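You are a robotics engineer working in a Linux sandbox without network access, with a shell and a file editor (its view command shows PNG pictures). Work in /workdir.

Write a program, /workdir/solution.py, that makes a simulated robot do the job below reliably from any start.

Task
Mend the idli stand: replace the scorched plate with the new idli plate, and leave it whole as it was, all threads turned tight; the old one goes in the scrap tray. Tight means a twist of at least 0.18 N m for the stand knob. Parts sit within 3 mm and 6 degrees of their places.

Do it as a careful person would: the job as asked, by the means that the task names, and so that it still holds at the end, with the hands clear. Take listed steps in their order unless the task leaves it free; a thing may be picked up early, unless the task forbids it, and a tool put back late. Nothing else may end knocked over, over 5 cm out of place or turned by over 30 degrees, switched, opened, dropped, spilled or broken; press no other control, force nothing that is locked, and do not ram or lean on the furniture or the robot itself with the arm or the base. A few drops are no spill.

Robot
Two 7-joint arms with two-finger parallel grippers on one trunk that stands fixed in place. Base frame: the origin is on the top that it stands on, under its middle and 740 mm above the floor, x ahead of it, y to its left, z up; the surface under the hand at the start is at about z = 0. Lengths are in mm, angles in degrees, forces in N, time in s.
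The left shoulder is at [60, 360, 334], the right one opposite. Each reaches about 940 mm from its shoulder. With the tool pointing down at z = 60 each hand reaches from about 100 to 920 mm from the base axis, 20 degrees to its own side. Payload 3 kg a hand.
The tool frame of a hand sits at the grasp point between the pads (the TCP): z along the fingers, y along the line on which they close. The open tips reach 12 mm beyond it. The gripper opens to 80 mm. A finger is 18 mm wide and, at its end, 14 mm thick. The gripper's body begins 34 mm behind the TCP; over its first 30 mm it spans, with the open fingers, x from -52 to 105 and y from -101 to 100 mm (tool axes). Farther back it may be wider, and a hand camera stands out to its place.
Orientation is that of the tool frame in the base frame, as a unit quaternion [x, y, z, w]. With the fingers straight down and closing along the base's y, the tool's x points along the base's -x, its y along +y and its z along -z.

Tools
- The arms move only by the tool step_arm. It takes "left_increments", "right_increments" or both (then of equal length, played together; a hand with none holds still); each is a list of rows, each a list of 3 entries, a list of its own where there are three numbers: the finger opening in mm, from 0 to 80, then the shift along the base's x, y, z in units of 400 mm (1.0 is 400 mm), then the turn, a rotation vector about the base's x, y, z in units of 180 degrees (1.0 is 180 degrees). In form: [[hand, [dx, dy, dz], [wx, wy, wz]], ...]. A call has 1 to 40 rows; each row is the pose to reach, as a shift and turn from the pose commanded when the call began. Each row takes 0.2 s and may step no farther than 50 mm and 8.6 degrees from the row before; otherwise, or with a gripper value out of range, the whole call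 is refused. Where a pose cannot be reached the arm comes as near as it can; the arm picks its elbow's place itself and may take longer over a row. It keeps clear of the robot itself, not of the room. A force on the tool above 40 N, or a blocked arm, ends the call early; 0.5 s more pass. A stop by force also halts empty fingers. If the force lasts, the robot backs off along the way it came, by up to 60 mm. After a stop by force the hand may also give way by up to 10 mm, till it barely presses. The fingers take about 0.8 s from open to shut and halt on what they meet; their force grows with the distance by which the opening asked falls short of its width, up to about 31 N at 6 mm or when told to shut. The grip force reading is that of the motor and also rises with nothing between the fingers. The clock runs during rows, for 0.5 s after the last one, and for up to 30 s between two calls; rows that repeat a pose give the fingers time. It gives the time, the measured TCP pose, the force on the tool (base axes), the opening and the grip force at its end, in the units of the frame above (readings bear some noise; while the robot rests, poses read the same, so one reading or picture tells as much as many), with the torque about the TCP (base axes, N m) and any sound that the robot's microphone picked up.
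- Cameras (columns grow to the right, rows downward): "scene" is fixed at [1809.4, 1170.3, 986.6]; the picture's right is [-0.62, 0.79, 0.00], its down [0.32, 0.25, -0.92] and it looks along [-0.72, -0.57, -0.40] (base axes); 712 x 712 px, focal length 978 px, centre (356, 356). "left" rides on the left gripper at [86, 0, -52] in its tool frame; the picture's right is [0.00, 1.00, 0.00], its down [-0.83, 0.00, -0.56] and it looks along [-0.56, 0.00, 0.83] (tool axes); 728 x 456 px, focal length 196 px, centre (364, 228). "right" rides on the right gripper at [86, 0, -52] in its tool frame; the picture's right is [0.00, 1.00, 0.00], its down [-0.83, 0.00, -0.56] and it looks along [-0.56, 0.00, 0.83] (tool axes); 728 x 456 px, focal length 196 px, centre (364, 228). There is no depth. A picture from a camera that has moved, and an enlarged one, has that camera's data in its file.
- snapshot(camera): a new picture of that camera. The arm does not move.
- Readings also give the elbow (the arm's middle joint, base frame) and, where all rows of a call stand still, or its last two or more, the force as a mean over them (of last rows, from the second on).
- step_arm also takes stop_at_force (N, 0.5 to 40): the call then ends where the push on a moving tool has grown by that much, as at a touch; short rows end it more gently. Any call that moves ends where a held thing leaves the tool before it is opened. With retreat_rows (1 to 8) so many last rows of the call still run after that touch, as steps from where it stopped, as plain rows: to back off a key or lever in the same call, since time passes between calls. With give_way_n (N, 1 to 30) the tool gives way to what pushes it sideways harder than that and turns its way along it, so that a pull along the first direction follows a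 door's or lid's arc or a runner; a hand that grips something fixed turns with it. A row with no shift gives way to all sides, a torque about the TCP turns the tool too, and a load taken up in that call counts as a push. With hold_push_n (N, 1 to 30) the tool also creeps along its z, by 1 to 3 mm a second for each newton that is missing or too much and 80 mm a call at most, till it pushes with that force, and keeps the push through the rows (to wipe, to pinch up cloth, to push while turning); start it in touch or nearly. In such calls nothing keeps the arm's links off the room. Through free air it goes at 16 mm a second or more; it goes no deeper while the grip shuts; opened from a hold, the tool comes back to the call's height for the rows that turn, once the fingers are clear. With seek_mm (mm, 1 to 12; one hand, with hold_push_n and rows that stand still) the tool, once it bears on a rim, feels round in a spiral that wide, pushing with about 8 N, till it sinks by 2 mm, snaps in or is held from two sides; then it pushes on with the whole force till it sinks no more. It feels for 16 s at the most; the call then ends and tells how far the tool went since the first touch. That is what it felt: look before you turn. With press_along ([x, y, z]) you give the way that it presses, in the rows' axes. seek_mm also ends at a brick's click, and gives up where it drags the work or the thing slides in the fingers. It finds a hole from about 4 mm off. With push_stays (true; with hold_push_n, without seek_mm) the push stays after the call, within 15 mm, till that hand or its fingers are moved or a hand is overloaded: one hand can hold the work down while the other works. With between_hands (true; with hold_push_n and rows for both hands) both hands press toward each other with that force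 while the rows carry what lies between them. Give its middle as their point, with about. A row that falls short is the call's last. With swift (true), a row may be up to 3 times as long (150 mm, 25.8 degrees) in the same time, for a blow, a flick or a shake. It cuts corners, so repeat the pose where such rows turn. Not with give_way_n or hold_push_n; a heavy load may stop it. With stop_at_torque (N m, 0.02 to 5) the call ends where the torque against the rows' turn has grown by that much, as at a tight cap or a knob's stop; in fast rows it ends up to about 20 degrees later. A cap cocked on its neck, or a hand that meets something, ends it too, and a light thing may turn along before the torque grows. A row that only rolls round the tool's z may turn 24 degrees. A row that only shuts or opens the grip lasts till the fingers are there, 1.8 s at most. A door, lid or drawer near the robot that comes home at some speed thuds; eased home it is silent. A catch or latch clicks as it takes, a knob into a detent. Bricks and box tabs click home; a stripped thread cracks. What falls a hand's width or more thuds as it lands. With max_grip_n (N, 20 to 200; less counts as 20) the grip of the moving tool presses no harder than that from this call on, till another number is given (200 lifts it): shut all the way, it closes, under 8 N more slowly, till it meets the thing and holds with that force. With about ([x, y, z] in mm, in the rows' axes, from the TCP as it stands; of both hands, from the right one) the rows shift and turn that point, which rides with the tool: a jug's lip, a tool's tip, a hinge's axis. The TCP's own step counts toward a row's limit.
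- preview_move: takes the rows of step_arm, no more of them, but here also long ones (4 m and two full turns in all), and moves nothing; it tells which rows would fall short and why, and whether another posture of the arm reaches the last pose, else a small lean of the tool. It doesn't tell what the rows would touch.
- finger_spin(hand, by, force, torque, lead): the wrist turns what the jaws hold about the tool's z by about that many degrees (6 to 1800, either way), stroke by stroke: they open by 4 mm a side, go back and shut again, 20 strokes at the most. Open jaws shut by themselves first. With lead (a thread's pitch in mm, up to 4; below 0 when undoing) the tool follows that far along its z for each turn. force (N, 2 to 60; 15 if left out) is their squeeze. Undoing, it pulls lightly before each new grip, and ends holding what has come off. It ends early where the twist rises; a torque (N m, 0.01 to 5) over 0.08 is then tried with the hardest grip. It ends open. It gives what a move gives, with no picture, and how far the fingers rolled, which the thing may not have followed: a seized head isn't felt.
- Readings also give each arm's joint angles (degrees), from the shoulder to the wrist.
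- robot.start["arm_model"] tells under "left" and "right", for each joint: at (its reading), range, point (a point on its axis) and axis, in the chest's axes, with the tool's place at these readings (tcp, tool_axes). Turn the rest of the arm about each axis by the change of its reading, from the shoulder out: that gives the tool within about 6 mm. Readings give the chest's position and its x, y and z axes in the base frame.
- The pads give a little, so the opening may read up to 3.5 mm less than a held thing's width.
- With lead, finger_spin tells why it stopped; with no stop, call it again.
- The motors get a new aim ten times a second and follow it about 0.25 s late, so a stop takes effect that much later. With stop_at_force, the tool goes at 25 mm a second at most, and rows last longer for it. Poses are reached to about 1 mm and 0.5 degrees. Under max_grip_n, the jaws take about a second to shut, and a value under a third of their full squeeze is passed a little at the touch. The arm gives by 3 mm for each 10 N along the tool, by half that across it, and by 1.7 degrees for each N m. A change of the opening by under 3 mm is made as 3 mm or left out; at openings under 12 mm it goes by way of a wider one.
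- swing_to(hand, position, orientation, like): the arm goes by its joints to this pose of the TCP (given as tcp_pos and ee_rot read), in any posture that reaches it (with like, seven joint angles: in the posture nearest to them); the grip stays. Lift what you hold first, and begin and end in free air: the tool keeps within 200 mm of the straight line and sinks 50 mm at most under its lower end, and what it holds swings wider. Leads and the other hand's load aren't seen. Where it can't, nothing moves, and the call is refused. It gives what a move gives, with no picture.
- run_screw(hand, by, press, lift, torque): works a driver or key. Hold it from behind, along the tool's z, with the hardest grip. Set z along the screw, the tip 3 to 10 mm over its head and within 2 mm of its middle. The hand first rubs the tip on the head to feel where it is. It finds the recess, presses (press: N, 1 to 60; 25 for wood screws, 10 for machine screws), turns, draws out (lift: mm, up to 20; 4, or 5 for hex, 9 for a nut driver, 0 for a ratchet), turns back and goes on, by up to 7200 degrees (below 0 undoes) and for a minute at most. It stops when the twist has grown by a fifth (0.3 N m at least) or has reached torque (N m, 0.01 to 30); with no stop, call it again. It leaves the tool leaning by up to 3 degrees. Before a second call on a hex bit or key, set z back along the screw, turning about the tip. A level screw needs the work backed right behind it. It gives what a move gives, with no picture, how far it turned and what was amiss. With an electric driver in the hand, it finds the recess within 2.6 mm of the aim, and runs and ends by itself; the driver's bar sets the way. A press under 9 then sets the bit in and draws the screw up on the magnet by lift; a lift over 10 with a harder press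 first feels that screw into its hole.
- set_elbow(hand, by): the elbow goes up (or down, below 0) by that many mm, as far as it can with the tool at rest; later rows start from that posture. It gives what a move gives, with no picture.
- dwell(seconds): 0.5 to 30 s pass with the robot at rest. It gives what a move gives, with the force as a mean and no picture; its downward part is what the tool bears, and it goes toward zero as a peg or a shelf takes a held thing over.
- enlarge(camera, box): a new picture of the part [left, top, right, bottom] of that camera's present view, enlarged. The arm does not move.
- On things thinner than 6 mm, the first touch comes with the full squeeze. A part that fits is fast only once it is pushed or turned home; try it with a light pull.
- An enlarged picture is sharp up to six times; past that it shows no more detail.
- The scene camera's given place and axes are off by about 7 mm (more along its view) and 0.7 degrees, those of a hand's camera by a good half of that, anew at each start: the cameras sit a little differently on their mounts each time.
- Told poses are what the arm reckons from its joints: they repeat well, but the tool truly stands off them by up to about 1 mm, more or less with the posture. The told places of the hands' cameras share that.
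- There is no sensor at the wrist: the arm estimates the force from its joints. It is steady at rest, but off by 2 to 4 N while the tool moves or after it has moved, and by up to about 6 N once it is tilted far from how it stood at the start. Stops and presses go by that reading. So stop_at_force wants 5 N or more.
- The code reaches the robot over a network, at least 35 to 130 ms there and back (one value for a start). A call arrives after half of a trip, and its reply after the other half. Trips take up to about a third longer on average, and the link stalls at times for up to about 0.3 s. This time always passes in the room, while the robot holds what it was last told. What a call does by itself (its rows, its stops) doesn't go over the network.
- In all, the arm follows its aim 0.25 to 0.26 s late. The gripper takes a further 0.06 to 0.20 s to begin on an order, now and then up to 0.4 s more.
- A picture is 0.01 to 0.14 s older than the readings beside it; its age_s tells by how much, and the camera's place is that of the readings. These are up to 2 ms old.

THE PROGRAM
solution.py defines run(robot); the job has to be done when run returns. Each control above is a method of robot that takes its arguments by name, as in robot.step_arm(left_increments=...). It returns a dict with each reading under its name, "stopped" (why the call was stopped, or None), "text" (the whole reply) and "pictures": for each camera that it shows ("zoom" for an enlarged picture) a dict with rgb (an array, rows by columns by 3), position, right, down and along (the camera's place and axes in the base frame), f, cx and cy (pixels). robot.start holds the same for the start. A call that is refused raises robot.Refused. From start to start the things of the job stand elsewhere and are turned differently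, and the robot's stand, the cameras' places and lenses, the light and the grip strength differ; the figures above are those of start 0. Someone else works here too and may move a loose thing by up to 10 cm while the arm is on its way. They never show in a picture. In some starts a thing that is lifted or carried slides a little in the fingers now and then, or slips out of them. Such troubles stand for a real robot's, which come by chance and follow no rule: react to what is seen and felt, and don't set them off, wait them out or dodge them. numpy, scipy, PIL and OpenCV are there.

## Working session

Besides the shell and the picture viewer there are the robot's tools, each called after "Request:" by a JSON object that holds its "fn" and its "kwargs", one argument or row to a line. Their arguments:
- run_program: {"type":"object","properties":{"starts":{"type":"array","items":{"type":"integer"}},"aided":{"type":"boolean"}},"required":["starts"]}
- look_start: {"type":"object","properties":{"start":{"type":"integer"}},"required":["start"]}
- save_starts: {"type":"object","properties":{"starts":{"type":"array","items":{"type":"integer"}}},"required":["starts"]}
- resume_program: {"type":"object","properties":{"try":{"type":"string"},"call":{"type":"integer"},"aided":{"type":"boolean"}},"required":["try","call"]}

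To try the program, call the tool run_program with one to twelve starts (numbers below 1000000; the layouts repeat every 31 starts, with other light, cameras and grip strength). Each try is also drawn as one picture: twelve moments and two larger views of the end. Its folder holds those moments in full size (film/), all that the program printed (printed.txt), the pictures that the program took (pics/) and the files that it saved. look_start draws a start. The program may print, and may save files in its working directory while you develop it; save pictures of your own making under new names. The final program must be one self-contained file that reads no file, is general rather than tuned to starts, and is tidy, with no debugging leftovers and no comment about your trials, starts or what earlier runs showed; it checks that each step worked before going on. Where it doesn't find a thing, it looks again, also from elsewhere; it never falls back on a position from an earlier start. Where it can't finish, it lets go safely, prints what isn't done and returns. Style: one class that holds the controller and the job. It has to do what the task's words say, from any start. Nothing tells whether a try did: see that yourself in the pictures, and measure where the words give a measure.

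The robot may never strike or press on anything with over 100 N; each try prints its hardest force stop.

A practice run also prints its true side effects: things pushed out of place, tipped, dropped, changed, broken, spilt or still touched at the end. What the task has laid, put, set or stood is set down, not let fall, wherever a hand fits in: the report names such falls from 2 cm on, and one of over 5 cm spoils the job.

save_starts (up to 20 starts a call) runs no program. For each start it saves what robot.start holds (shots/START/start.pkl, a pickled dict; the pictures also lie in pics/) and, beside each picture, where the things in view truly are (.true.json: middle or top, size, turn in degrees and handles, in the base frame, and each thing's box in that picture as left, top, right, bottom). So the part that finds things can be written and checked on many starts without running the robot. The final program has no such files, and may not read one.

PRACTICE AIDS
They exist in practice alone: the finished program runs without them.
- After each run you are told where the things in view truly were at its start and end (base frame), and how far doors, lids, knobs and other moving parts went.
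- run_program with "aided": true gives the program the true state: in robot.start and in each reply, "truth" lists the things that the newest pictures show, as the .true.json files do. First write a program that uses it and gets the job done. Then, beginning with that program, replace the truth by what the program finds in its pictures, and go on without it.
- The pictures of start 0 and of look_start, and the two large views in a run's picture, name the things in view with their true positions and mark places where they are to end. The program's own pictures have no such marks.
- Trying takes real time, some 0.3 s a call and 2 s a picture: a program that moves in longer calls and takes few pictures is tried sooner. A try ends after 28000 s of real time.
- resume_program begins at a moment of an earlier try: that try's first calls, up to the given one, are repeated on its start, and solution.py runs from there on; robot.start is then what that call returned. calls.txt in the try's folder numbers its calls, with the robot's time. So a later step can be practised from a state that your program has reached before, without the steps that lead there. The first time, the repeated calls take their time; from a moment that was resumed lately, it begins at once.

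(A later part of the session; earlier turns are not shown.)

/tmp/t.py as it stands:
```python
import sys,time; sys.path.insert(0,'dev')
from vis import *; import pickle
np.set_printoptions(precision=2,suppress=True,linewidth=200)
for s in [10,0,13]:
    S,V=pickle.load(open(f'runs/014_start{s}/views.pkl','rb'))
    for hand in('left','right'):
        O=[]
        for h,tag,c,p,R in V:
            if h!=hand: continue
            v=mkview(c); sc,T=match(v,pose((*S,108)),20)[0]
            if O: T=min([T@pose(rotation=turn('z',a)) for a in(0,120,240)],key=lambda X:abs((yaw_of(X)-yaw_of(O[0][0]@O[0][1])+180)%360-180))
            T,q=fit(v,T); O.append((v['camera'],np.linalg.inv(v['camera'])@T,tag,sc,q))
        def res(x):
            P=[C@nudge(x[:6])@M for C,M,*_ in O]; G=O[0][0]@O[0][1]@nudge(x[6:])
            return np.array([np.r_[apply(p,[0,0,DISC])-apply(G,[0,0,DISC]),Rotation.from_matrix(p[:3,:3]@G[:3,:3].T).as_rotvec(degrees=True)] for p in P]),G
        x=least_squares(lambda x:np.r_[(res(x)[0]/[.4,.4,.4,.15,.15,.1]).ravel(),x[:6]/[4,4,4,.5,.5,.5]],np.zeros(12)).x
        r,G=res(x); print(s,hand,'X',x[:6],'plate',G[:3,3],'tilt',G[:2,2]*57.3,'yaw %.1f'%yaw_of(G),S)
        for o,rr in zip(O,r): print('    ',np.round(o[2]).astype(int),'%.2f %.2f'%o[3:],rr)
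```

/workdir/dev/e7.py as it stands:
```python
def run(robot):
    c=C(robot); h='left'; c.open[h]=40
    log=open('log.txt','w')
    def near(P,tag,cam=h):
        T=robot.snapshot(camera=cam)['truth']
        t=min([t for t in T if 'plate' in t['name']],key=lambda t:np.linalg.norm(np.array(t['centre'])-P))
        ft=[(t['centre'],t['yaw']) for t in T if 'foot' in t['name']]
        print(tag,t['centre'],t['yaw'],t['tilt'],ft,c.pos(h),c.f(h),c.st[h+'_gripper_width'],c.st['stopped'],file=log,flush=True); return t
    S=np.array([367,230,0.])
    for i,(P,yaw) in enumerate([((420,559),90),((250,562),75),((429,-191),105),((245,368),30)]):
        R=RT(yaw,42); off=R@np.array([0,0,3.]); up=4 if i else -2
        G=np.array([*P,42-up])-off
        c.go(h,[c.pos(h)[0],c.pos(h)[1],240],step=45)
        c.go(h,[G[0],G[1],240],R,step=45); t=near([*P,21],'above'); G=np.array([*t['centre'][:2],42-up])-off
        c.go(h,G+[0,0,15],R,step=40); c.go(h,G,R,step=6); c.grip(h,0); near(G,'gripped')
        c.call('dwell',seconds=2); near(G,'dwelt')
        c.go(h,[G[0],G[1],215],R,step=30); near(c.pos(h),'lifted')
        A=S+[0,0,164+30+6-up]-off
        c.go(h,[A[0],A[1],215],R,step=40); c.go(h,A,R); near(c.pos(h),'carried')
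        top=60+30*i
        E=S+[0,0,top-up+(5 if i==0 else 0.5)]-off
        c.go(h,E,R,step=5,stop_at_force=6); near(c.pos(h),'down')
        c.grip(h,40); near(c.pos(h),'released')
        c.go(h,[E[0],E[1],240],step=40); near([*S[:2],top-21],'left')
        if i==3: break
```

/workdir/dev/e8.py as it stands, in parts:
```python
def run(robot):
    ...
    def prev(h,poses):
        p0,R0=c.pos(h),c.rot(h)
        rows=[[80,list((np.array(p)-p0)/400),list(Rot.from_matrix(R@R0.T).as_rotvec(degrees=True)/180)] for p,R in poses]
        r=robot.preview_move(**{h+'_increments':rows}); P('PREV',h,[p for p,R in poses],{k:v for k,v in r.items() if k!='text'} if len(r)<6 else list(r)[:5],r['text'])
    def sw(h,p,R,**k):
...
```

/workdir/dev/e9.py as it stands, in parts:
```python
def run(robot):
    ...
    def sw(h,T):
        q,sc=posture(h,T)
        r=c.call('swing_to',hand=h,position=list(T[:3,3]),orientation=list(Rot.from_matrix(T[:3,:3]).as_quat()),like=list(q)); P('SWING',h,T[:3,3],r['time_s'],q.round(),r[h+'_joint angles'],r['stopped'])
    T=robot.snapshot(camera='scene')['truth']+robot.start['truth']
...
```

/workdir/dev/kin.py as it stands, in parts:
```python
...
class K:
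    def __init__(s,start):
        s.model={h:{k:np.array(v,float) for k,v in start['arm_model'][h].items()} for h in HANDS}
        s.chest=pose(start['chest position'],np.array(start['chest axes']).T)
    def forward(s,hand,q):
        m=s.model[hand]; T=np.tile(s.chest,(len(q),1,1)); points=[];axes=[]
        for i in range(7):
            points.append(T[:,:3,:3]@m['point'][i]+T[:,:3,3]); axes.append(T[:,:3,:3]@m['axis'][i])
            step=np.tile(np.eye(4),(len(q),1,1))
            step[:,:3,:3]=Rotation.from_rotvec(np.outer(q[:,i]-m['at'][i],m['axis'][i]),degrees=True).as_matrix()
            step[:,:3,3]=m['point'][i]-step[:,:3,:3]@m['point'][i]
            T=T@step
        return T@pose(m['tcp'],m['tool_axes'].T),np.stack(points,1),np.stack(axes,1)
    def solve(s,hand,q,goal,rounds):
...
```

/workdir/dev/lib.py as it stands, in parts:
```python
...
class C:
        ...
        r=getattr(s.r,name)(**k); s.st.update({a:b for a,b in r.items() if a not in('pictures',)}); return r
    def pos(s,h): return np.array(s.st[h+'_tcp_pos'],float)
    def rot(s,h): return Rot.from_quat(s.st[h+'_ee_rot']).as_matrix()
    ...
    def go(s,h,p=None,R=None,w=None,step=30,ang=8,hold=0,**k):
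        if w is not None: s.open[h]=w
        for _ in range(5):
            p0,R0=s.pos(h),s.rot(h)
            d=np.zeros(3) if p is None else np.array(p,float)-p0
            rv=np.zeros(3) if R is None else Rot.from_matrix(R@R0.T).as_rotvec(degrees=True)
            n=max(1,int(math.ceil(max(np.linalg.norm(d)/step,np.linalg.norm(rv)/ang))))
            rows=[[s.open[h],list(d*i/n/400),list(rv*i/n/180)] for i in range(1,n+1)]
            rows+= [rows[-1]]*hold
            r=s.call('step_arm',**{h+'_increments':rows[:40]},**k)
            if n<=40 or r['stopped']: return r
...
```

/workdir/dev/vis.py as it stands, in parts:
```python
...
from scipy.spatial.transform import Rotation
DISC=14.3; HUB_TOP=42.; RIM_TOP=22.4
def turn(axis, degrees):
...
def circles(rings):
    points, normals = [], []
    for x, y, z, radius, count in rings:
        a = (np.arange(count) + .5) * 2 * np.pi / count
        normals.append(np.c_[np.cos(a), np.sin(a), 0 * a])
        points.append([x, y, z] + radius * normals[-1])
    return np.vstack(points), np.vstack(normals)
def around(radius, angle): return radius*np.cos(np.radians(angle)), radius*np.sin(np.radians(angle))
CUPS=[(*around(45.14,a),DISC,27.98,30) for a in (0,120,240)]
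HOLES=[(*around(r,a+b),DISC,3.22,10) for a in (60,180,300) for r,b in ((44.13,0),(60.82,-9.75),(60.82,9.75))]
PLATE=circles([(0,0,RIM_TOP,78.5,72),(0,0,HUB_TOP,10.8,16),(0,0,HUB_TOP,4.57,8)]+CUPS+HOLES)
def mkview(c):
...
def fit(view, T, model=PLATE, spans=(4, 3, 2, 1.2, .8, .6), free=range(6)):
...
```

View /workdir/pics/m.png

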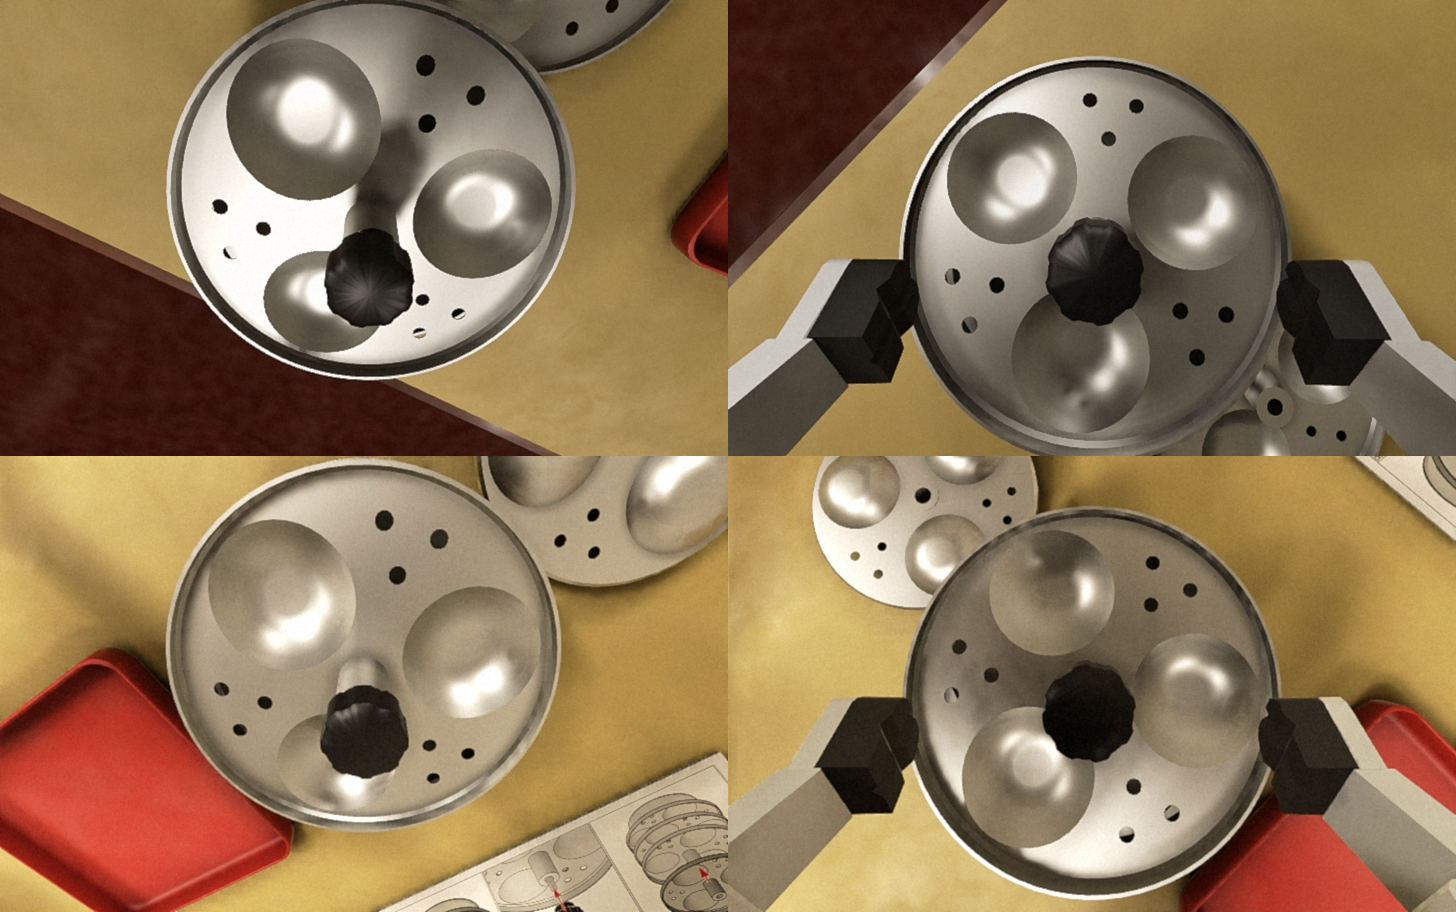

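```bash
cd /workdir; python - <<'E'
s=open('dev/vis.py').read()
s=s.replace("DISC=14.3; HUB_TOP=42.; RIM_TOP=22.4","DISC=13.8; HUB_TOP=42.; RIM_TOP=22.")
s=s.replace("45.14,a),DISC,27.98","46,a),DISC,28.5").replace("DISC,3.22,10","DISC,3.28,10").replace("((44.13,0),(60.82,-9.75),(60.82,9.75))","((45,0),(62,-9.75),(62,9.75))")
s=s.replace("PLATE=circles([(0,0,RIM_TOP,78.5,72),(0,0,HUB_TOP,10.8,16),(0,0,HUB_TOP,4.57,8)]+CUPS+HOLES)","FACE=circles(CUPS+HOLES)\nPLATE=circles([(0,0,RIM_TOP,80,48),(0,0,RIM_TOP,78.5,24),(0,0,HUB_TOP,11,16),(0,0,HUB_TOP,4.65,8)]+CUPS+HOLES)")
s+='''
def fit_plate(view,T):
    T,_=fit(view,T,FACE,(5,4,3,2,1.5,1))
    return fit(view,T,PLATE,(1,.7,.5))
'''
open('dev/vis.py','w').write(s)
E
sed -i 's/T,q=fit(v,T)/T,q=fit_plate(v,T)/' /tmp/t.py; python /tmp/t.py
```

```text
10 left X [-0.35  1.62  1.28  0.12 -0.2  -0.07] plate [271.11  25.04 108.09] tilt [0.   0.03] yaw 101.9 [270.  24.]
     [  0   0 260 -58   0] 0.45 0.79 [ 0.13 -0.1  -0.18 -0.07  0.12 -0.04]
     [   0    0  260 -128    0] 0.52 0.71 [-0.15  0.01  0.01 -0.07 -0.07 -0.  ]
     [  0   0 260  12   0] 0.44 0.78 [-0.03 -0.11  0.04  0.06 -0.03 -0.  ]
     [   0    0  260 -198    0] 0.48 0.74 [ 0.13  0.08  0.06 -0.08 -0.09  0.03]
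     [   0    0  220 -158   42] 0.43 0.79 [-0.13 -0.29 -0.11  0.22 -0.06 -0.02]
     [   0    0  220 -108   42] 0.47 0.71 [-0.07  0.15  0.01 -0.11 -0.04  0.04]
     [   0    0  220 -218   42] 0.46 0.79 [-0.08  0.04  0.31 -0.04  0.01  0.02]
     [   0    0  320 -218   42] 0.49 0.76 [ 0.11 -0.03 -0.16  0.09  0.16 -0.04]
     [  0 100 300 -58  20] 0.42 0.74 [ 0.04  0.11 -0.05  0.11 -0.03  0.  ]
     [   0 -100  300  -58   20] 0.44 0.74 [ 0.06  0.12  0.07 -0.12  0.04  0.02]
10 right X [-2.15 -4.16 -0.64 -0.26 -0.3  -0.33] plate [270.73  24.5  107.76] tilt [0.11 0.03] yaw 101.9 [270.  24.]
     [  0   0 260  61   0] 0.44 0.57 [ 0.06 -0.04  0.25 -0.02 -0.06  0.02]
     [  0   0 260  -9   0] 0.49 0.54 [ 0.03  0.15  0.16 -0.01 -0.11 -0.1 ]
     [  0   0 260 131   0] 0.47 0.51 [-0.15 -0.16  0.25  0.37 -0.1   0.04]
     [  0   0 260 201   0] 0.55 0.47 [ 0.13 -0.03  0.56  0.08 -0.32  0.19]
     [  0   0 220 161  42] 0.47 0.55 [ 0.07  0.12 -0.33 -0.05 -0.04 -0.01]
     [  0   0 220 111  42] 0.48 0.57 [ 0.03  0.16 -0.4  -0.01 -0.24  0.03]
     [  0   0 220 221  42] 0.49 0.49 [ 0.06  0.08 -0.4  -0.31 -0.14 -0.08]
     [  0   0 320 221  42] 0.52 0.51 [ 0.07  0.22 -0.21 -0.07  0.7  -0.16]
     [  0 100 300  61  20] 0.53 0.51 [-0.08 -0.01  0.08  0.03  0.23 -0.03]
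     [   0 -100  300   61   20] 0.47 0.56 [-0.21 -0.49  0.03 -0.02  0.08  0.09]
0 left X [-0.03 -0.78  1.71 -0.46  0.03 -0.23] plate [ 370.74 -165.7   107.68] tilt [0.1  0.01] yaw 4.4 [ 372. -166.]
     [  0   0 260 -59   0] 0.56 0.85 [ 0.04  0.04  0.06  0.09 -0.08 -0.01]
     [   0    0  260 -129    0] 0.58 0.84 [ 0.28 -0.29  0.19  0.11  0.   -0.02]
     [  0   0 260  11   0] 0.71 0.80 [ 0.08  0.15 -0.22 -0.02 -0.11 -0.03]
     [   0    0  260 -199    0] 0.56 0.87 [ 0.06 -0.23  0.17 -0.08 -0.   -0.  ]
     [   0    0  220 -159   42] 0.55 0.83 [ 0.04  0.23 -0.04  0.08  0.05  0.03]
     [   0    0  220 -109   42] 0.58 0.88 [-0.31 -0.05 -0.14 -0.01 -0.03  0.01]
     [   0    0  220 -219   42] 0.59 0.84 [ 0.17  0.06 -0.12  0.02  0.08  0.03]
     [   0    0  320 -219   42] 0.64 0.87 [-0.09  0.01 -0.1  -0.16  0.01 -0.01]
     [  0 100 300 -59  20] 0.57 0.83 [ 0.09  0.01  0.26  0.03  0.02 -0.01]
     [   0 -100  300  -59   20] 0.61 0.86 [-0.37  0.07 -0.07 -0.06  0.04  0.  ]
0 right X [-4.81 -6.03  7.56 -1.71  1.23 -1.49] plate [ 371.8  -164.78  107.78] tilt [-2.98 -0.96] yaw 5.8 [ 372. -166.]
     [  0   0 260  32   0] 0.36 0.30 [ 2.82 -0.74 -5.25  2.4  -0.7   1.45]
     [  0   0 260 -38   0] 0.35 0.24 [ 2.59 -0.31 -6.15  0.58 -5.25  2.44]
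     [  0   0 260 102   0] 0.35 0.24 [ 2.55  0.13 -1.4  -1.15  0.27 -2.35]
     [  0   0 260 172   0] 0.33 0.35 [-1.75  2.1  -4.87  3.21  5.46 -0.75]
     [  0   0 220 132  42] 0.38 0.35 [-2.22 -0.84  1.84 -4.53 -1.42  0.55]
     [  0   0 220  82  42] 0.35 0.28 [-1.16  1.06  1.44  0.68 -3.17  0.27]
     [  0   0 220 192  42] 0.35 0.37 [-1.66 -1.45  1.79  3.65 -1.93 -0.69]
     [  0 100 300  32  20] 0.36 0.66 [2.8  1.9  2.73 0.98 2.09 0.41]
     [   0 -100  300   32   20] 0.35 0.29 [-3.97 -1.85  9.89 -6.08  4.54 -1.33]
13 left X [ 0.77  0.59  7.65  0.1   0.06 -0.08] plate [321.49 104.   108.05] tilt [0.02 0.15] yaw 59.3 [321. 104.]
     [  0   0 260 -44   0] 0.39 0.64 [-0.21 -0.13 -0.01  0.    0.01 -0.04]
     [   0    0  260 -114    0] 0.44 0.60 [0.11 0.01 0.03 0.16 0.2  0.02]
     [  0   0 260  26   0] 0.39 0.69 [-0.01  0.07  0.02  0.09 -0.02  0.07]
     [   0    0  260 -184    0] 0.51 0.55 [ 0.08  0.12 -0.14 -0.04  0.16  0.02]
     [   0    0  220 -144   42] 0.35 0.67 [ 0.09  0.04 -0.31  0.13  0.37 -0.04]
     [  0   0 220 -94  42] 0.38 0.58 [ 0.03  0.03  0.12  0.09 -0.12  0.03]
     [   0    0  220 -204   42] 0.37 0.67 [-0.17 -0.07  0.04 -0.37 -0.38 -0.05]
     [  0 100 300 -44  20] 0.36 0.65 [-0.11  0.02  0.22  0.03  0.08 -0.02]
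     [   0 -100  300  -44   20] 0.42 0.67 [ 0.2  -0.09  0.02 -0.1  -0.29  0.  ]
13 right X [ 1.85 -2.84 -3.72 -0.42  0.08 -0.21] plate [321.09 103.35 107.46] tilt [0.02 0.03] yaw 59.4 [321. 104.]
     [  0   0 260  61   0] 0.46 0.54 [ 0.17 -0.01 -0.07 -0.01  0.15 -0.1 ]
     [  0   0 260  -9   0] 0.48 0.66 [-0.01 -0.05 -0.12 -0.23  0.09 -0.08]
     [  0   0 260 131   0] 0.45 0.55 [ 0.1   0.1   0.12 -0.08  0.32  0.  ]
     [  0   0 260 201   0] 0.54 0.51 [-0.16  0.14 -0.6  -0.37  0.64  0.1 ]
     [  0   0 220 161  42] 0.42 0.62 [ 0.06 -0.22 -0.01  0.28 -0.27 -0.06]
     [  0   0 220 111  42] 0.37 0.58 [-0.48  0.04  0.13 -0.43 -0.37  0.02]
     [  0   0 220 221  42] 0.39 0.54 [ 0.02 -0.06  0.18  0.44 -0.65  0.03]
     [  0   0 320 221  42] 0.54 0.57 [ 0.02 -0.02  0.24 -0.03  0.06 -0.02]
     [  0 100 300  61  20] 0.53 0.61 [ 0.37 -0.05 -0.19  0.01 -0.22 -0.09]
     [   0 -100  300   61   20] 0.40 0.50 [-0.09  0.13  0.31  0.42  0.24  0.2 ]
```

```bash
cd /workdir; cat > src.py <<'E'
"""Mend the idli stand: swap its scorched plate for the new one and screw the knob tight again.

Lengths are in mm and angles in degrees; poses are 4 x 4 matrices in the base frame.
A step that goes wrong raises RuntimeError, upon which the robot looks round and tries it again.
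"""
import cv2
import numpy as np
from scipy.optimize import least_squares
from scipy.spatial.transform import Rotation

SIDE = {'left': 1, 'right': -1}
DOWN = np.diag([-1.0, 1.0, -1.0])

# The parts; heights count from the underside of each.
PLATE_RADIUS, FACE_TOP, RIM_TOP, HUB_BOTTOM, HUB_TOP, HUB_WIDTH = 80, 13.8, 22, 12, 42, 21.5
LEVELS, FIRST_SEAT, SPACING, STAGGER, ROD_TOP = 4, 18, 30, 60, 164
KNOB_RADIUS, KNOB_HEIGHT, KNOB_SEAT, KNOB_GRIP, KNOB_WIDTH, THREAD_PITCH = 14.6, 26, 150, 21, 28.3, 1.0
TRAY_SIZE, TRAY_FLOOR, TRAY_TOP = 210, 4, 28

# The way of working.
LEAN = 42           # a hand on a hub leans so far that the rod passes in front of it
ROD_ROOM = 99.5     # length of rod that fits between the pads' middle and the camera's bracket
HOVER, HIGH = 220, 380
TALLEST = 280       # height granted to whatever else stands on the table
TIGHT = 0.3         # N m
ATTEMPTS = 6
CELL, MAP_HALF = 5, 900

# Balls (x, y, z, radius) that fill the hand and wrist, in the tool frame.
HAND_BALLS = np.array([(0, y, -62, 32) for y in (-72, -36, 0, 36, 72)]
                      + [(93, 0, -69, 22), (55, 0, -84, 12), (-40, 0, -66, 22),
                         (0, 0, -115, 46), (0, 0, -160, 48), (0, 0, -215, 50)], float)


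def turn(axis, degrees):
    return Rotation.from_euler(axis, degrees, degrees=True).as_matrix()


def rotvec(rotation):
    return Rotation.from_matrix(rotation).as_rotvec(degrees=True)


def pose(position=(0, 0, 0), rotation=np.eye(3)):
    """A pose, or a stack of them."""
    T = np.zeros(np.broadcast_shapes(np.shape(position)[:-1], np.shape(rotation)[:-2]) + (4, 4))
    T[..., :3, :3], T[..., :3, 3], T[..., 3, 3] = rotation, position, 1
    return T


def tool_pose(position, yaw, lean):
    """The fingers point down and lean by `lean`; the hand then lies toward `yaw` from them."""
    return pose(position, turn('z', yaw) @ turn('y', lean) @ DOWN)


def nudge(v):
    return pose(v[:3], Rotation.from_rotvec(v[3:], degrees=True).as_matrix())


def at_height(T, z):
    T = T.copy()
    T[..., 2, 3] = z
    return T


def apply(T, points):
    return np.asarray(points, float) @ T[:3, :3].T + T[:3, 3]


def apart(A, B):
    return np.linalg.norm(A[..., :2, 3] - B[..., :2, 3], axis=-1)


def yaw_of(T):
    return np.degrees(np.arctan2(-T[..., 0, 1], T[..., 1, 1]))


def tilt_of(T):
    return np.degrees(np.arccos(np.clip(T[2, 2], -1, 1)))


def wrap(angle, period=360):
    return (angle + period / 2) % period - period / 2


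def polar(radius, angle):
    return np.stack([radius * np.cos(np.radians(angle)), radius * np.sin(np.radians(angle))], -1)


def outline(circles):
    """Points and outward normals on level circles given as (x, y, z, radius, count)."""
    points, normals = [], []
    for x, y, z, radius, count in circles:
        normals.append(np.c_[polar(1, (np.arange(count) + 0.5) * 360 / count), np.zeros(count)])
        points.append([x, y, z] + radius * normals[-1])
    return np.vstack(points), np.vstack(normals)


CUPS = [(*polar(46, a), FACE_TOP, 28.5, 30) for a in (0, 120, 240)]
HOLES = [(*polar(r, a + b), FACE_TOP, 3.28, 10)
         for a in (60, 180, 300) for r, b in ((45, 0), (62, -9.75), (62, 9.75))]
RIM = [(0, 0, RIM_TOP, PLATE_RADIUS, 48), (0, 0, RIM_TOP, PLATE_RADIUS - 1.5, 24)]
HUB = [(0, 0, HUB_TOP, 11, 16), (0, 0, HUB_TOP, 4.65, 8)]
FACE, FLAT, PLATE = outline(CUPS + HOLES), outline(CUPS + HOLES + RIM), outline(CUPS + HOLES + RIM + HUB)
FOOT = outline([(0, 0, 2, 62, 90), (0, 0, 30, 11, 16)])


class IdliStandMender:
    def __init__(self, robot):
        self.robot = robot
        self.readings = dict(robot.start)
        self.opening = dict.fromkeys(SIDE, 80)
        self.arms = {hand: {key: np.array(value, float) for key, value in robot.start['arm_model'][hand].items()}
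                     for hand in SIDE}
        self.chest = pose(robot.start['chest position'], np.transpose(robot.start['chest axes']))
        self.camera_error = {hand: np.eye(4) for hand in SIDE}
        self.blank_view = {}
        for hand in SIDE:
            view = self.as_view(hand, robot.start['pictures'][hand])
            self.blank_view[hand] = dict(view, camera=np.linalg.inv(self.tcp(hand)) @ view['camera'])
        self.table_colour = {}
        self.free = self.tall_distance = None
        self.stand = self.top = self.tray = None   # the stand's foot, its top plate, the scrap tray
        self.stacked = LEVELS
        self.lying = {}                            # name: pose, of the loose things on the table
        self.hand = None                           # the hand at work
        self.refuge = None                         # tool pose in which what is held can be set down

    # ------------------------------------------------------------------ moving

    def call(self, control, **arguments):
        reply = getattr(self.robot, control)(**arguments)
        self.readings.update(reply)
        return reply

    def tcp(self, hand):
        return pose(self.readings[hand + '_tcp_pos'], Rotation.from_quat(self.readings[hand + '_ee_rot']).as_matrix())

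    def rows(self, hand, poses):
        here = self.tcp(hand)
        return {hand + '_increments': [[self.opening[hand], ((T[:3, 3] - here[:3, 3]) / 400).tolist(),
                                        (rotvec(T[:3, :3] @ here[:3, :3].T) / 180).tolist()] for T in poses]}

    def between(self, hand, A, B, share, arc=True):
        """The pose part way from A to B, on an arc round the shoulder or on a straight line."""
        position = A[..., :3, 3] + share * (B[..., :3, 3] - A[..., :3, 3])
        if arc:
            shoulder = self.shoulder(hand) @ [1, 1j]
            a, b = A[..., :2, 3] @ [1, 1j] - shoulder, B[..., :2, 3] @ [1, 1j] - shoulder
            spot = shoulder + a * (b / a) ** share
            position[..., 0], position[..., 1] = spot.real, spot.imag
        whole = rotvec(B[..., :3, :3] @ np.swapaxes(A[..., :3, :3], -1, -2))
        return pose(position, Rotation.from_rotvec(share * whole, degrees=True).as_matrix() @ A[..., :3, :3])

    def move(self, goal, step=45, arc=False, touch=None):
        """Ease the working hand to a pose; with `touch` (N), return whether it met something."""
        hand, start = self.hand, self.tcp(self.hand)
        samples = np.array([self.between(hand, start, goal, s, arc)[:3, 3] for s in np.linspace(0, 1, 21)])
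        length = 20 * np.linalg.norm(np.diff(samples, axis=0), axis=1).max()
        angle = np.linalg.norm(rotvec(goal[:3, :3] @ start[:3, :3].T))
        count = int(max(length / step, angle / 8.2) * np.pi / 2) + 1
        poses = [self.between(hand, start, goal, np.sin(np.pi / 2 * (i + 1) / count) ** 2, arc) for i in range(count)]
        options = {'stop_at_force': touch} if touch else {}
        for first in range(0, count, 40):
            stopped = self.call('step_arm', **self.rows(hand, poses[first:first + 40]), **options)['stopped']
            if stopped and touch and 'force on the tool' in stopped:
                return True
            if stopped:
                raise RuntimeError('the %s hand %s' % (hand, stopped))
        if np.linalg.norm(self.tcp(hand)[:3, 3] - goal[:3, 3]) > 6:
            raise RuntimeError('the %s hand fell short of its goal' % hand)
        return False

    def settle(self, goal):
        """Take out what error is left after a move in free air."""
        for _ in range(3):
            self.call('dwell', seconds=0.5)
            miss = np.linalg.inv(goal) @ self.tcp(self.hand)
            if np.linalg.norm(miss[:3, 3]) < 0.4 and np.linalg.norm(rotvec(miss[:3, :3])) < 0.3:
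                return
            self.move(goal)

    def lift(self, z, **options):
        return self.move(at_height(self.tcp(self.hand), z), **options)

    def set_fingers(self, opening):
        self.opening[self.hand] = opening
        self.call('step_arm', **self.rows(self.hand, [self.tcp(self.hand)]))

    def holds(self, width):
        return abs(self.readings[self.hand + '_gripper_width'] - width) < 2.5

    def swing(self, hand, goal, joints=None):
        """Take an empty hand up and over to a pose high above the table; return whether it got there."""
        self.hand = hand
        if self.tcp(hand)[2, 3] < HIGH - 10:
            self.lift(HIGH)
        if joints is None:
            options, margin = self.postures(hand, goal[None])
            joints = options[0, margin[0].argmax()]
        try:
            reply = self.call('swing_to', hand=hand, position=goal[:3, 3].tolist(), like=joints.tolist(),
                              orientation=Rotation.from_matrix(goal[:3, :3]).as_quat().tolist())
        except self.robot.Refused:
            return False
        return not reply['stopped']

    def park(self, hand):
        goal = tool_pose((280, 740 * SIDE[hand], 500), 60 * SIDE[hand], 0)
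        if apart(self.tcp(hand), goal) > 20 and not self.swing(hand, goal):
            raise RuntimeError('the %s arm cannot get out of the way' % hand)

    def take_turn(self, hand):
        self.park(next(other for other in SIDE if other != hand))
        self.hand = hand

    # ------------------------------------------------------------------ planning

    def shoulder(self, hand):
        return apply(self.chest, self.arms[hand]['point'][0])[:2]

    def forward(self, hand, joints):
        """Tool poses, and the joints' points and axes, for rows of joint angles."""
        arm, T = self.arms[hand], np.tile(self.chest, (len(joints), 1, 1))
        points, axes = [], []
        for angle, point, axis in zip((joints - arm['at']).T, arm['point'], arm['axis']):
            points.append(T[:, :3, :3] @ point + T[:, :3, 3])
            axes.append(T[:, :3, :3] @ axis)
            rotation = Rotation.from_rotvec(np.outer(angle, axis), degrees=True).as_matrix()
            T = T @ pose(point - rotation @ point, rotation)
        return T @ pose(arm['tcp'], arm['tool_axes'].T), np.stack(points, 1), np.stack(axes, 1)

    def track(self, hand, joints, goals, rounds=3, load=0):
        """Lead the joints to the goals as the arm would; return them with the margin that is left."""
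        low, high = self.arms[hand]['range'].T
        for left in range(rounds, -1, -1):
            T, points, axes = self.forward(hand, joints)
            miss = np.c_[(goals[:, :3, 3] - T[:, :3, 3]) / 300,
                         np.radians(rotvec(goals[:, :3, :3] @ T[:, :3, :3].transpose(0, 2, 1)))]
            if left:
                J = np.dstack([np.cross(axes, T[:, None, :3, 3] - points) / 300, axes])
                change = np.degrees(J @ np.linalg.solve(J.transpose(0, 2, 1) @ J + 0.003 * np.eye(6), miss[..., None]))
                change = change[..., 0] / np.maximum(1, abs(change).max(1) / 30)
                joints = np.clip(joints + change, low, high)
        margin = np.minimum(self.clearance(hand, T, points, axes, load), 3 * np.minimum(joints - low, high - joints).min(1))
        return joints, np.where(np.linalg.norm(miss, axis=1) < 0.01, np.minimum(margin, 45), -99)

    def clearance(self, hand, T, points, axes, load):
        """Least distance of the arm, and of a load of that radius, from the robot and from what stands about."""
        def beside(start, end, radius):
            line = np.subtract(end, start)
            share = np.clip((balls - start) @ line / (line @ line), 0, 1)
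            return np.linalg.norm(balls - start - share[..., None] * line, axis=-1) - radius

        def over(distance, top):
            return np.hypot(np.maximum(distance, 0), np.maximum(balls[..., 2] - top, 0))

        elbow, wrist = points[:, 3], points[:, 4]
        forearm = wrist - axes[:, 4] * np.sum((wrist - elbow) * axes[:, 4], 1, keepdims=True)
        arm = [(points[:, 1] + points[:, 2]) / 2, points[:, 2], elbow + 45 * axes[:, 3], elbow - 45 * axes[:, 3],
               0.7 * forearm + 0.3 * wrist, 0.35 * forearm + 0.65 * wrist, wrist + 55 * axes[:, 5], wrist - 55 * axes[:, 5]]
        carried = np.c_[polar(max(load - 20, 0), np.arange(0, 360, 45)), np.full(8, -20)][:8 if load else 0]
        balls = np.concatenate([np.stack(arm, 1), HAND_BALLS[:, :3] @ T[:, :3, :3].transpose(0, 2, 1) + T[:, None, :3, 3],
                                carried + T[:, None, :3, 3]], 1)
        radii = np.r_[np.full(len(arm), 58), HAND_BALLS[:, 3], np.full(len(carried), 20)]
        x, y = self.shoulder(hand)
        own_base = beside((x, y, 0), (x, y, 340), 85)
        own_base[:, :5] = np.inf
        gaps = [own_base, beside((0, 0, 110), (-200, 0, 1000), 22), beside((-80, 0, 75), (30, 0, 75), 58),
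                beside((x, -y, 0), (x, -y, 670), 85), beside((x, -y, 670), (x + 180, -1.85 * y, 710), 85)]
        if self.tall_distance is not None:
            column, row = np.moveaxis(np.clip((balls[..., :2] + MAP_HALF) // CELL, 0, 2 * MAP_HALF // CELL).astype(int), -1, 0)
            gaps.append(over(self.tall_distance[row, column], TALLEST))
            away = np.linalg.norm(balls[..., :2] - self.stand[:2, 3], axis=-1)
            stand = np.minimum(over(away - PLATE_RADIUS, self.seat(self.stacked - 1) + RIM_TOP), over(away - 15, ROD_TOP))
            gaps.append(np.where(((apart(T, self.stand) > 30) & (load == 0))[:, None], stand, np.inf))
        return (np.min(gaps, 0) - radii).min(1)

    def postures(self, hand, goals):
        """For each goal five postures with the elbow swung differently, and their margins."""
        side, swivel = SIDE[hand], np.tile([0, -30, 30, -60, 60], len(goals))
        goals = np.repeat(goals, 5, 0)
        wrist = (goals[:, :2, 3] - 210 * goals[:, :2, 2] - self.shoulder(hand)) @ [1, 1j]
        bearing = np.angle(wrist, deg=True)
        seeds = np.tile([0.0, 10, 0, 115, 0, 60, 0], (len(goals), 1))
        seeds[:, 0], seeds[:, 2] = -side * (bearing + swivel), 0.8 * side * swivel
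        seeds[:, 6] = wrap(side * (yaw_of(goals) - bearing) + 45) - 45
        joints, margin = self.track(hand, seeds, goals, 25)
        return joints.reshape(-1, 5, 7), (margin - abs(joints[:, 2]) / 10).reshape(-1, 5)

    def legs(self, hand, grip, drop, roll):
        """The way from over the drop to the grip and back, as (tool pose, whether it is carried along there)."""
        def rolled(T):
            return [T @ pose(rotation=turn('z', a)) for a in (roll / 2, roll, 0, -roll / 2, -roll, 0)]

        over_grip, over_drop = at_height(grip, HOVER), at_height(drop, HOVER)
        way = [(T, False) for T in (rolled(grip) if roll and apart(grip, self.stand).max() < 30 else [])]
        way += [(self.between(hand, grip, over_grip, s), False) for s in (0.5, 1)]
        way += [(self.between(hand, over_grip, over_drop, s), True) for s in np.arange(1, 11) / 10]
        way += [(self.between(hand, over_drop, drop, s), False) for s in (0.5, 1)]
        way += [(T, False) for T in (rolled(drop) if roll and apart(drop, self.stand).max() < 30 else [])]
        return way + [(over_drop, False), (at_height(drop, HIGH), False)]

    def routes(self, source, goals, turns, lean, load, roll):
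        """Ways to bring a thing from a point to one of the goals, best first, as (hand, joints, grip, drop)."""
        found = []
        for hand in SIDE:
            grips = tool_pose(source, np.arange(-180, 180, 15), lean)
            joints, margin = self.postures(hand, grips)
            which, posture = np.nonzero((margin > 0) & (margin >= np.sort(margin, 1)[:, -2:-1]))
            pick, goal, twist = (a.ravel() for a in np.meshgrid(np.arange(len(which)), np.arange(len(goals)), turns))
            if not len(pick):
                continue
            joints, grip = joints[which, posture][pick], grips[which][pick]
            drop = tool_pose(goals[goal], yaw_of(grip) + twist, lean)
            joints, margin = self.track(hand, joints, grip, 0)
            for T, carried in self.legs(hand, grip, drop, roll):
                alive = margin > 0
                if alive.any():
                    joints[alive], left = self.track(hand, joints[alive], T[alive], load=load * carried)
                    margin[alive] = np.minimum(margin[alive], left)
            merit = (margin - apart(grip, drop) / 30 - abs(twist) / 30 - abs(joints[:, 2]) / 15 - abs(joints[:, 4]) / 30
                     + 4 * (hand == self.hand))
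            found += [(merit[i], hand, joints[i], grip[i], drop[i]) for i in np.nonzero(margin > 0)[0]]
        return [route[1:] for route in sorted(found, key=lambda route: -route[0])]

    def set_out(self, source, goals, turns, lean, load, roll=0):
        """Choose a route that the arm confirms and hover over its far end; return the grip and drop poses."""
        tried = []
        for hand, joints, grip, drop in self.routes(source, np.array(goals, float), turns, lean, load, roll):
            if any(hand == other and abs(joints - posture).max() < 20 for other, posture in tried):
                continue
            tried.append((hand, joints))
            self.take_turn(hand)
            if self.swing(hand, at_height(drop, HIGH), joints):
                way = [T for T, _ in self.legs(hand, grip, drop, roll)]
                if 'every row is in reach' in self.robot.preview_move(**self.rows(hand, way[::-1] + [grip]))['text']:
                    self.lift(HOVER)
                    return grip, drop
            if len(tried) > 12:
                break
        raise RuntimeError('no arm has a clear way')

    # ------------------------------------------------------------------ seeing

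    def as_view(self, hand, picture):
        told = pose(picture['position'], Rotation.from_matrix(
            np.transpose([picture['right'], picture['down'], picture['along']])).as_matrix())
        return {'hand': hand, 'image': np.log(np.float32(picture['rgb']) + 20), 'f': picture['f'], 'told': told,
                'centre': np.array([picture['cx'], picture['cy']]) - 0.5, 'camera': told @ self.camera_error[hand]}

    def look(self, point=None, radius=None):
        """The working hand's view: all of it, or enlarged round a point; None if that is out of sight."""
        hand = self.hand
        if point is None:
            return self.as_view(hand, self.robot.snapshot(camera=hand)['pictures'][hand])
        view = self.blank_view[hand]
        view = dict(view, camera=self.tcp(hand) @ view['camera'] @ self.camera_error[hand])
        size = np.array(view['image'].shape[1::-1])
        ring = self.project(view, outline([(*point, radius, 16)])[0])
        middle = (ring.min(0) + ring.max(0)) / 2
        if (middle < 0).any() or (middle > size).any():
            return None
        half = size / 2 * np.clip((np.ptp(ring, axis=0) / size).max(), 1 / 6, 1)
        middle = np.clip(middle, half, size - half)
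        box = np.r_[middle - half, middle + half].round().astype(int).tolist()
        return self.as_view(hand, self.robot.enlarge(camera=hand, box=box)['pictures']['zoom'])

    @staticmethod
    def project(view, points):
        local = apply(np.linalg.inv(view['camera']), points)
        return view['centre'] + view['f'] * local[..., :2] / np.maximum(local[..., 2:], 1e-3)

    @staticmethod
    def sample(image, pixels, how=cv2.INTER_LINEAR):
        return cv2.remap(image, np.float32(np.clip(pixels, -99, 9999)), None, how, borderValue=(np.nan,) * 4)

    def flatten(self, view, frame, half, step):
        """The picture as it lies on the xy plane of a frame, and the coordinates of its rows and columns."""
        ticks = np.arange(-round(half / step), round(half / step) + 1) * step
        x, y = np.meshgrid(ticks, ticks)
        blur = 0.4 * step * view['f'] / np.linalg.norm(view['camera'][:3, 3] - frame[:3, 3])
        pixels = self.project(view, apply(frame, np.dstack([x, y, 0 * x])))
        return self.sample(cv2.GaussianBlur(view['image'], (0, 0), blur), pixels), ticks

    @staticmethod
    def edges(image):
        """Gradients with their angle doubled, so that either contrast counts alike; and their noise level."""
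        gradient = cv2.Sobel(image, -1, 1, 0) + 1j * cv2.Sobel(image, -1, 0, 1)
        field = (gradient ** 2).sum(2)
        return np.nan_to_num(field), np.nanmedian(np.r_[abs(field).ravel(), 0]) + 1e-4

    def match(self, view, guess, reach, model, count=1, step=1.5):
        """The places near the guess, in its plane, where the model's outline lies best on edges."""
        points, normals = model
        frame = guess @ pose((0, 0, points[0, 2]))
        size = int(100 / step)
        flat, ticks = self.flatten(view, frame, reach + size * step, step)
        field, noise = self.edges(flat)
        field = field / (abs(field) + 6 * noise + 0.1)
        field = cv2.GaussianBlur(np.float32(np.dstack([field.real, field.imag])), (0, 0), 0.7)
        eye = apply(np.linalg.inv(frame), view['camera'][:3, 3])
        grow = eye[2] / (eye[2] - points[:, 2:] + points[0, 2])
        yaws = np.arange(0, 120, 5 if model is FLAT else 120)
        scores = []
        for yaw in yaws:
            spots = eye[:2] + (points @ turn('z', yaw)[:2].T - eye[:2]) * grow
            column, row = np.clip(np.round(spots / step).astype(int) + size, 0, 2 * size).T
            way = (normals @ turn('z', yaw).T @ [1, 1j, 0]) ** 2
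            kernel = np.zeros((2 * size + 1, 2 * size + 1, 2), np.float32)
            np.add.at(kernel, (row, column), np.c_[way.real, way.imag] / len(way))
            scores.append(cv2.matchTemplate(field, kernel, cv2.TM_CCORR))
        scores, ticks, found = np.array(scores), ticks[size:-size], []
        for _ in range(count):
            k, row, column = np.unravel_index(scores.argmax(), scores.shape)
            found.append((scores.max(), guess @ pose((ticks[column], ticks[row], 0), turn('z', yaws[k]))))
            scores[:, np.hypot(ticks[:, None] - ticks[row], ticks - ticks[column]) < 60] = -1
        return found

    def fit(self, view, T, model, spans, freedom=6):
        """Draw the model's outline onto ever nearer edges; return its pose and the share that lies on one."""
        points, normals = model
        scale = view['f'] / np.linalg.norm(view['camera'][:3, 3] - T[:3, 3])
        field, noise = self.edges(cv2.GaussianBlur(view['image'], (0, 0), 0.8))
        field = np.float32(np.dstack([field.real, field.imag]))
        for span in spans:
            span = max(span * scale, 1.5)
            pixels = self.project(view, apply(T, points))
            along = self.project(view, apply(T, points + 0.01 * np.cross([0, 0, 1], normals))) - pixels
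            across = along[:, ::-1] * [1, -1] / (np.linalg.norm(along, axis=1, keepdims=True) + 1e-12)
            offsets = np.arange(-span, span + 0.01, 0.2)
            values = np.nan_to_num(self.sample(field, pixels[:, None] + offsets[:, None] * across[:, None], cv2.INTER_CUBIC))
            values = (values @ [1, 1j]) * np.conj(across @ [1, 1j])[:, None] ** 2
            inner = values.real[:, 1:-1]
            peaks = ((inner >= values.real[:, 2:]) & (inner > values.real[:, :-2]) & (inner > 3 * noise)
                     & (inner > abs(values.imag[:, 1:-1])))
            seen = peaks.any(1)
            if seen.sum() < 12:
                return T, 0
            best = (peaks * abs(inner) ** 0.25 * np.exp(-(offsets[1:-1] / span) ** 2)).argmax(1)
            targets = pixels + offsets[1:-1][best, None] * across

            def miss(v):
                moved = T @ nudge(np.pad(v, (0, 6 - freedom)))
                return np.sum((self.project(view, apply(moved, points[seen])) - targets[seen]) * across[seen], 1)

            result = least_squares(miss, np.zeros(freedom), loss='cauchy', f_scale=span / 4, max_nfev=12)
            T = T @ nudge(np.pad(result.x, (0, 6 - freedom)))
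        return T, np.sum(abs(result.fun) < span / 2) / len(points)

    def find_plate(self, view, guess, reach, shifts=((0, 0), (8, 0), (-8, 0), (16, 0), (-16, 0))):
        """The pose of a plate near the guess, or None; `shifts` are changes of height and pitch to try."""
        best, best_share = None, 0.33
        for rise, pitch in shifts if view else ():
            start = guess @ pose((0, 0, rise + HUB_TOP), turn('y', pitch)) @ pose((0, 0, -HUB_TOP))
            T = self.match(view, start, reach, FLAT)[0][1]
            T = self.fit(view, T, FACE, (5, 4, 3, 2, 1.5, 1))[0]
            T, share = self.fit(view, T, PLATE, (1, 0.7, 0.5))
            if share > best_share:
                best, best_share = T, share
            if share > 0.5:
                break
        return best

    def find_foot(self, view, guess, reach):
        if view is None:
            return None
        T, share = self.fit(view, self.match(view, guess, reach, FOOT)[0][1], FOOT, (3, 2, 1.2, 0.8), 2)
        return T if share > 0.45 else None

    def find_knob(self, view, guess, reach):
        """The pose of the knob as a dark disc on a bright ground near the guess, or None."""
        if view is None:
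            return None
        flat, ticks = self.flatten(view, at_height(guess, KNOB_HEIGHT - 6), reach + 32, 2)
        bright = cv2.GaussianBlur(flat.mean(2), (0, 0), 1)
        radius = np.hypot(*np.mgrid[-15:16, -15:16] * 2)
        ring = cv2.erode(np.nan_to_num(bright, nan=0), np.uint8(abs(radius - 28) < 1.5))
        score = ring - cv2.filter2D(np.nan_to_num(bright, nan=9), -1, (radius < 10) / np.sum(radius < 10))
        row, column = np.unravel_index(score.argmax(), score.shape)
        if score.max() < 0.3:
            return None
        T = pose((*apply(guess, (ticks[column], ticks[row], 0))[:2], 0))
        points, normals = outline([(0, 0, KNOB_HEIGHT - 1, KNOB_RADIUS, 42)])
        points[normals @ (view['camera'][:3, 3] - T[:3, 3]) > 0, 2] = KNOB_HEIGHT - 15
        T, share = self.fit(view, T, (points, normals), (8, 5, 3, 2.5), 2)
        return T if share > 0.6 else None

    @staticmethod
    def chroma(image):
        return image[..., [0, 2]] - image[..., 1:2]

    def is_table(self, view, flat):
        off = self.chroma(flat) - self.table_colour[view['hand']]
        return (abs(off[..., 0]) < 0.13) & (abs(off[..., 1]) < 0.28)

    def find_tray(self, view, guess, reach):
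        """The pose of the tray as a red square of its size, or None."""
        if view is None:
            return None
        flat, ticks = self.flatten(view, at_height(guess, TRAY_TOP - 4), reach + TRAY_SIZE, 3)
        red = np.uint8(self.chroma(flat)[..., 0] - self.table_colour[view['hand']][0] > 0.35)
        for contour in cv2.findContours(red, cv2.RETR_EXTERNAL, cv2.CHAIN_APPROX_SIMPLE)[0]:
            middle, sides, _ = cv2.minAreaRect(contour)
            if np.all(abs(3 * np.array(sides) - TRAY_SIZE) < 20) and 9 * cv2.contourArea(contour) > 0.5 * TRAY_SIZE ** 2:
                return pose((*apply(guess, (*(ticks[0] + 3 * np.array(middle)), 0))[:2], TRAY_FLOOR))
        return None

    def is_scorched(self, view, plate):
        """Steel is greyer than the table; a scorched plate is redder than it."""
        flat = self.flatten(view, plate @ pose((0, 0, FACE_TOP)), 50, 2)[0]
        return np.nanmedian(self.chroma(flat)[..., 0]) > self.table_colour[view['hand']][0] + 0.1

    # ------------------------------------------------------------------ getting to know the table

    @staticmethod
    def seat(level):
        return FIRST_SEAT + SPACING * level

    def overviews(self):
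        """Wide views of the table from one place after another; the first two cover all of it."""
        for x, y, yaw in ((400, 200, 0), (330, 480, 45), (470, 0, 0), (300, 60, -45)):
            for hand, side in SIDE.items():
                if (x, y) != (400, 200):
                    self.take_turn(hand)
                if self.swing(hand, tool_pose((x, side * y, HIGH), side * yaw, 34)):
                    yield self.look()

    def search(self, views, find, what):
        """Apply `find` to the views at hand, then to new ones, till it returns something."""
        for source in (views, self.overviews()):
            for view in source:
                found = find(view)
                if found is not None:
                    return found
        raise RuntimeError('%s is nowhere to be seen' % what)
E
```

```text
(no output)
```

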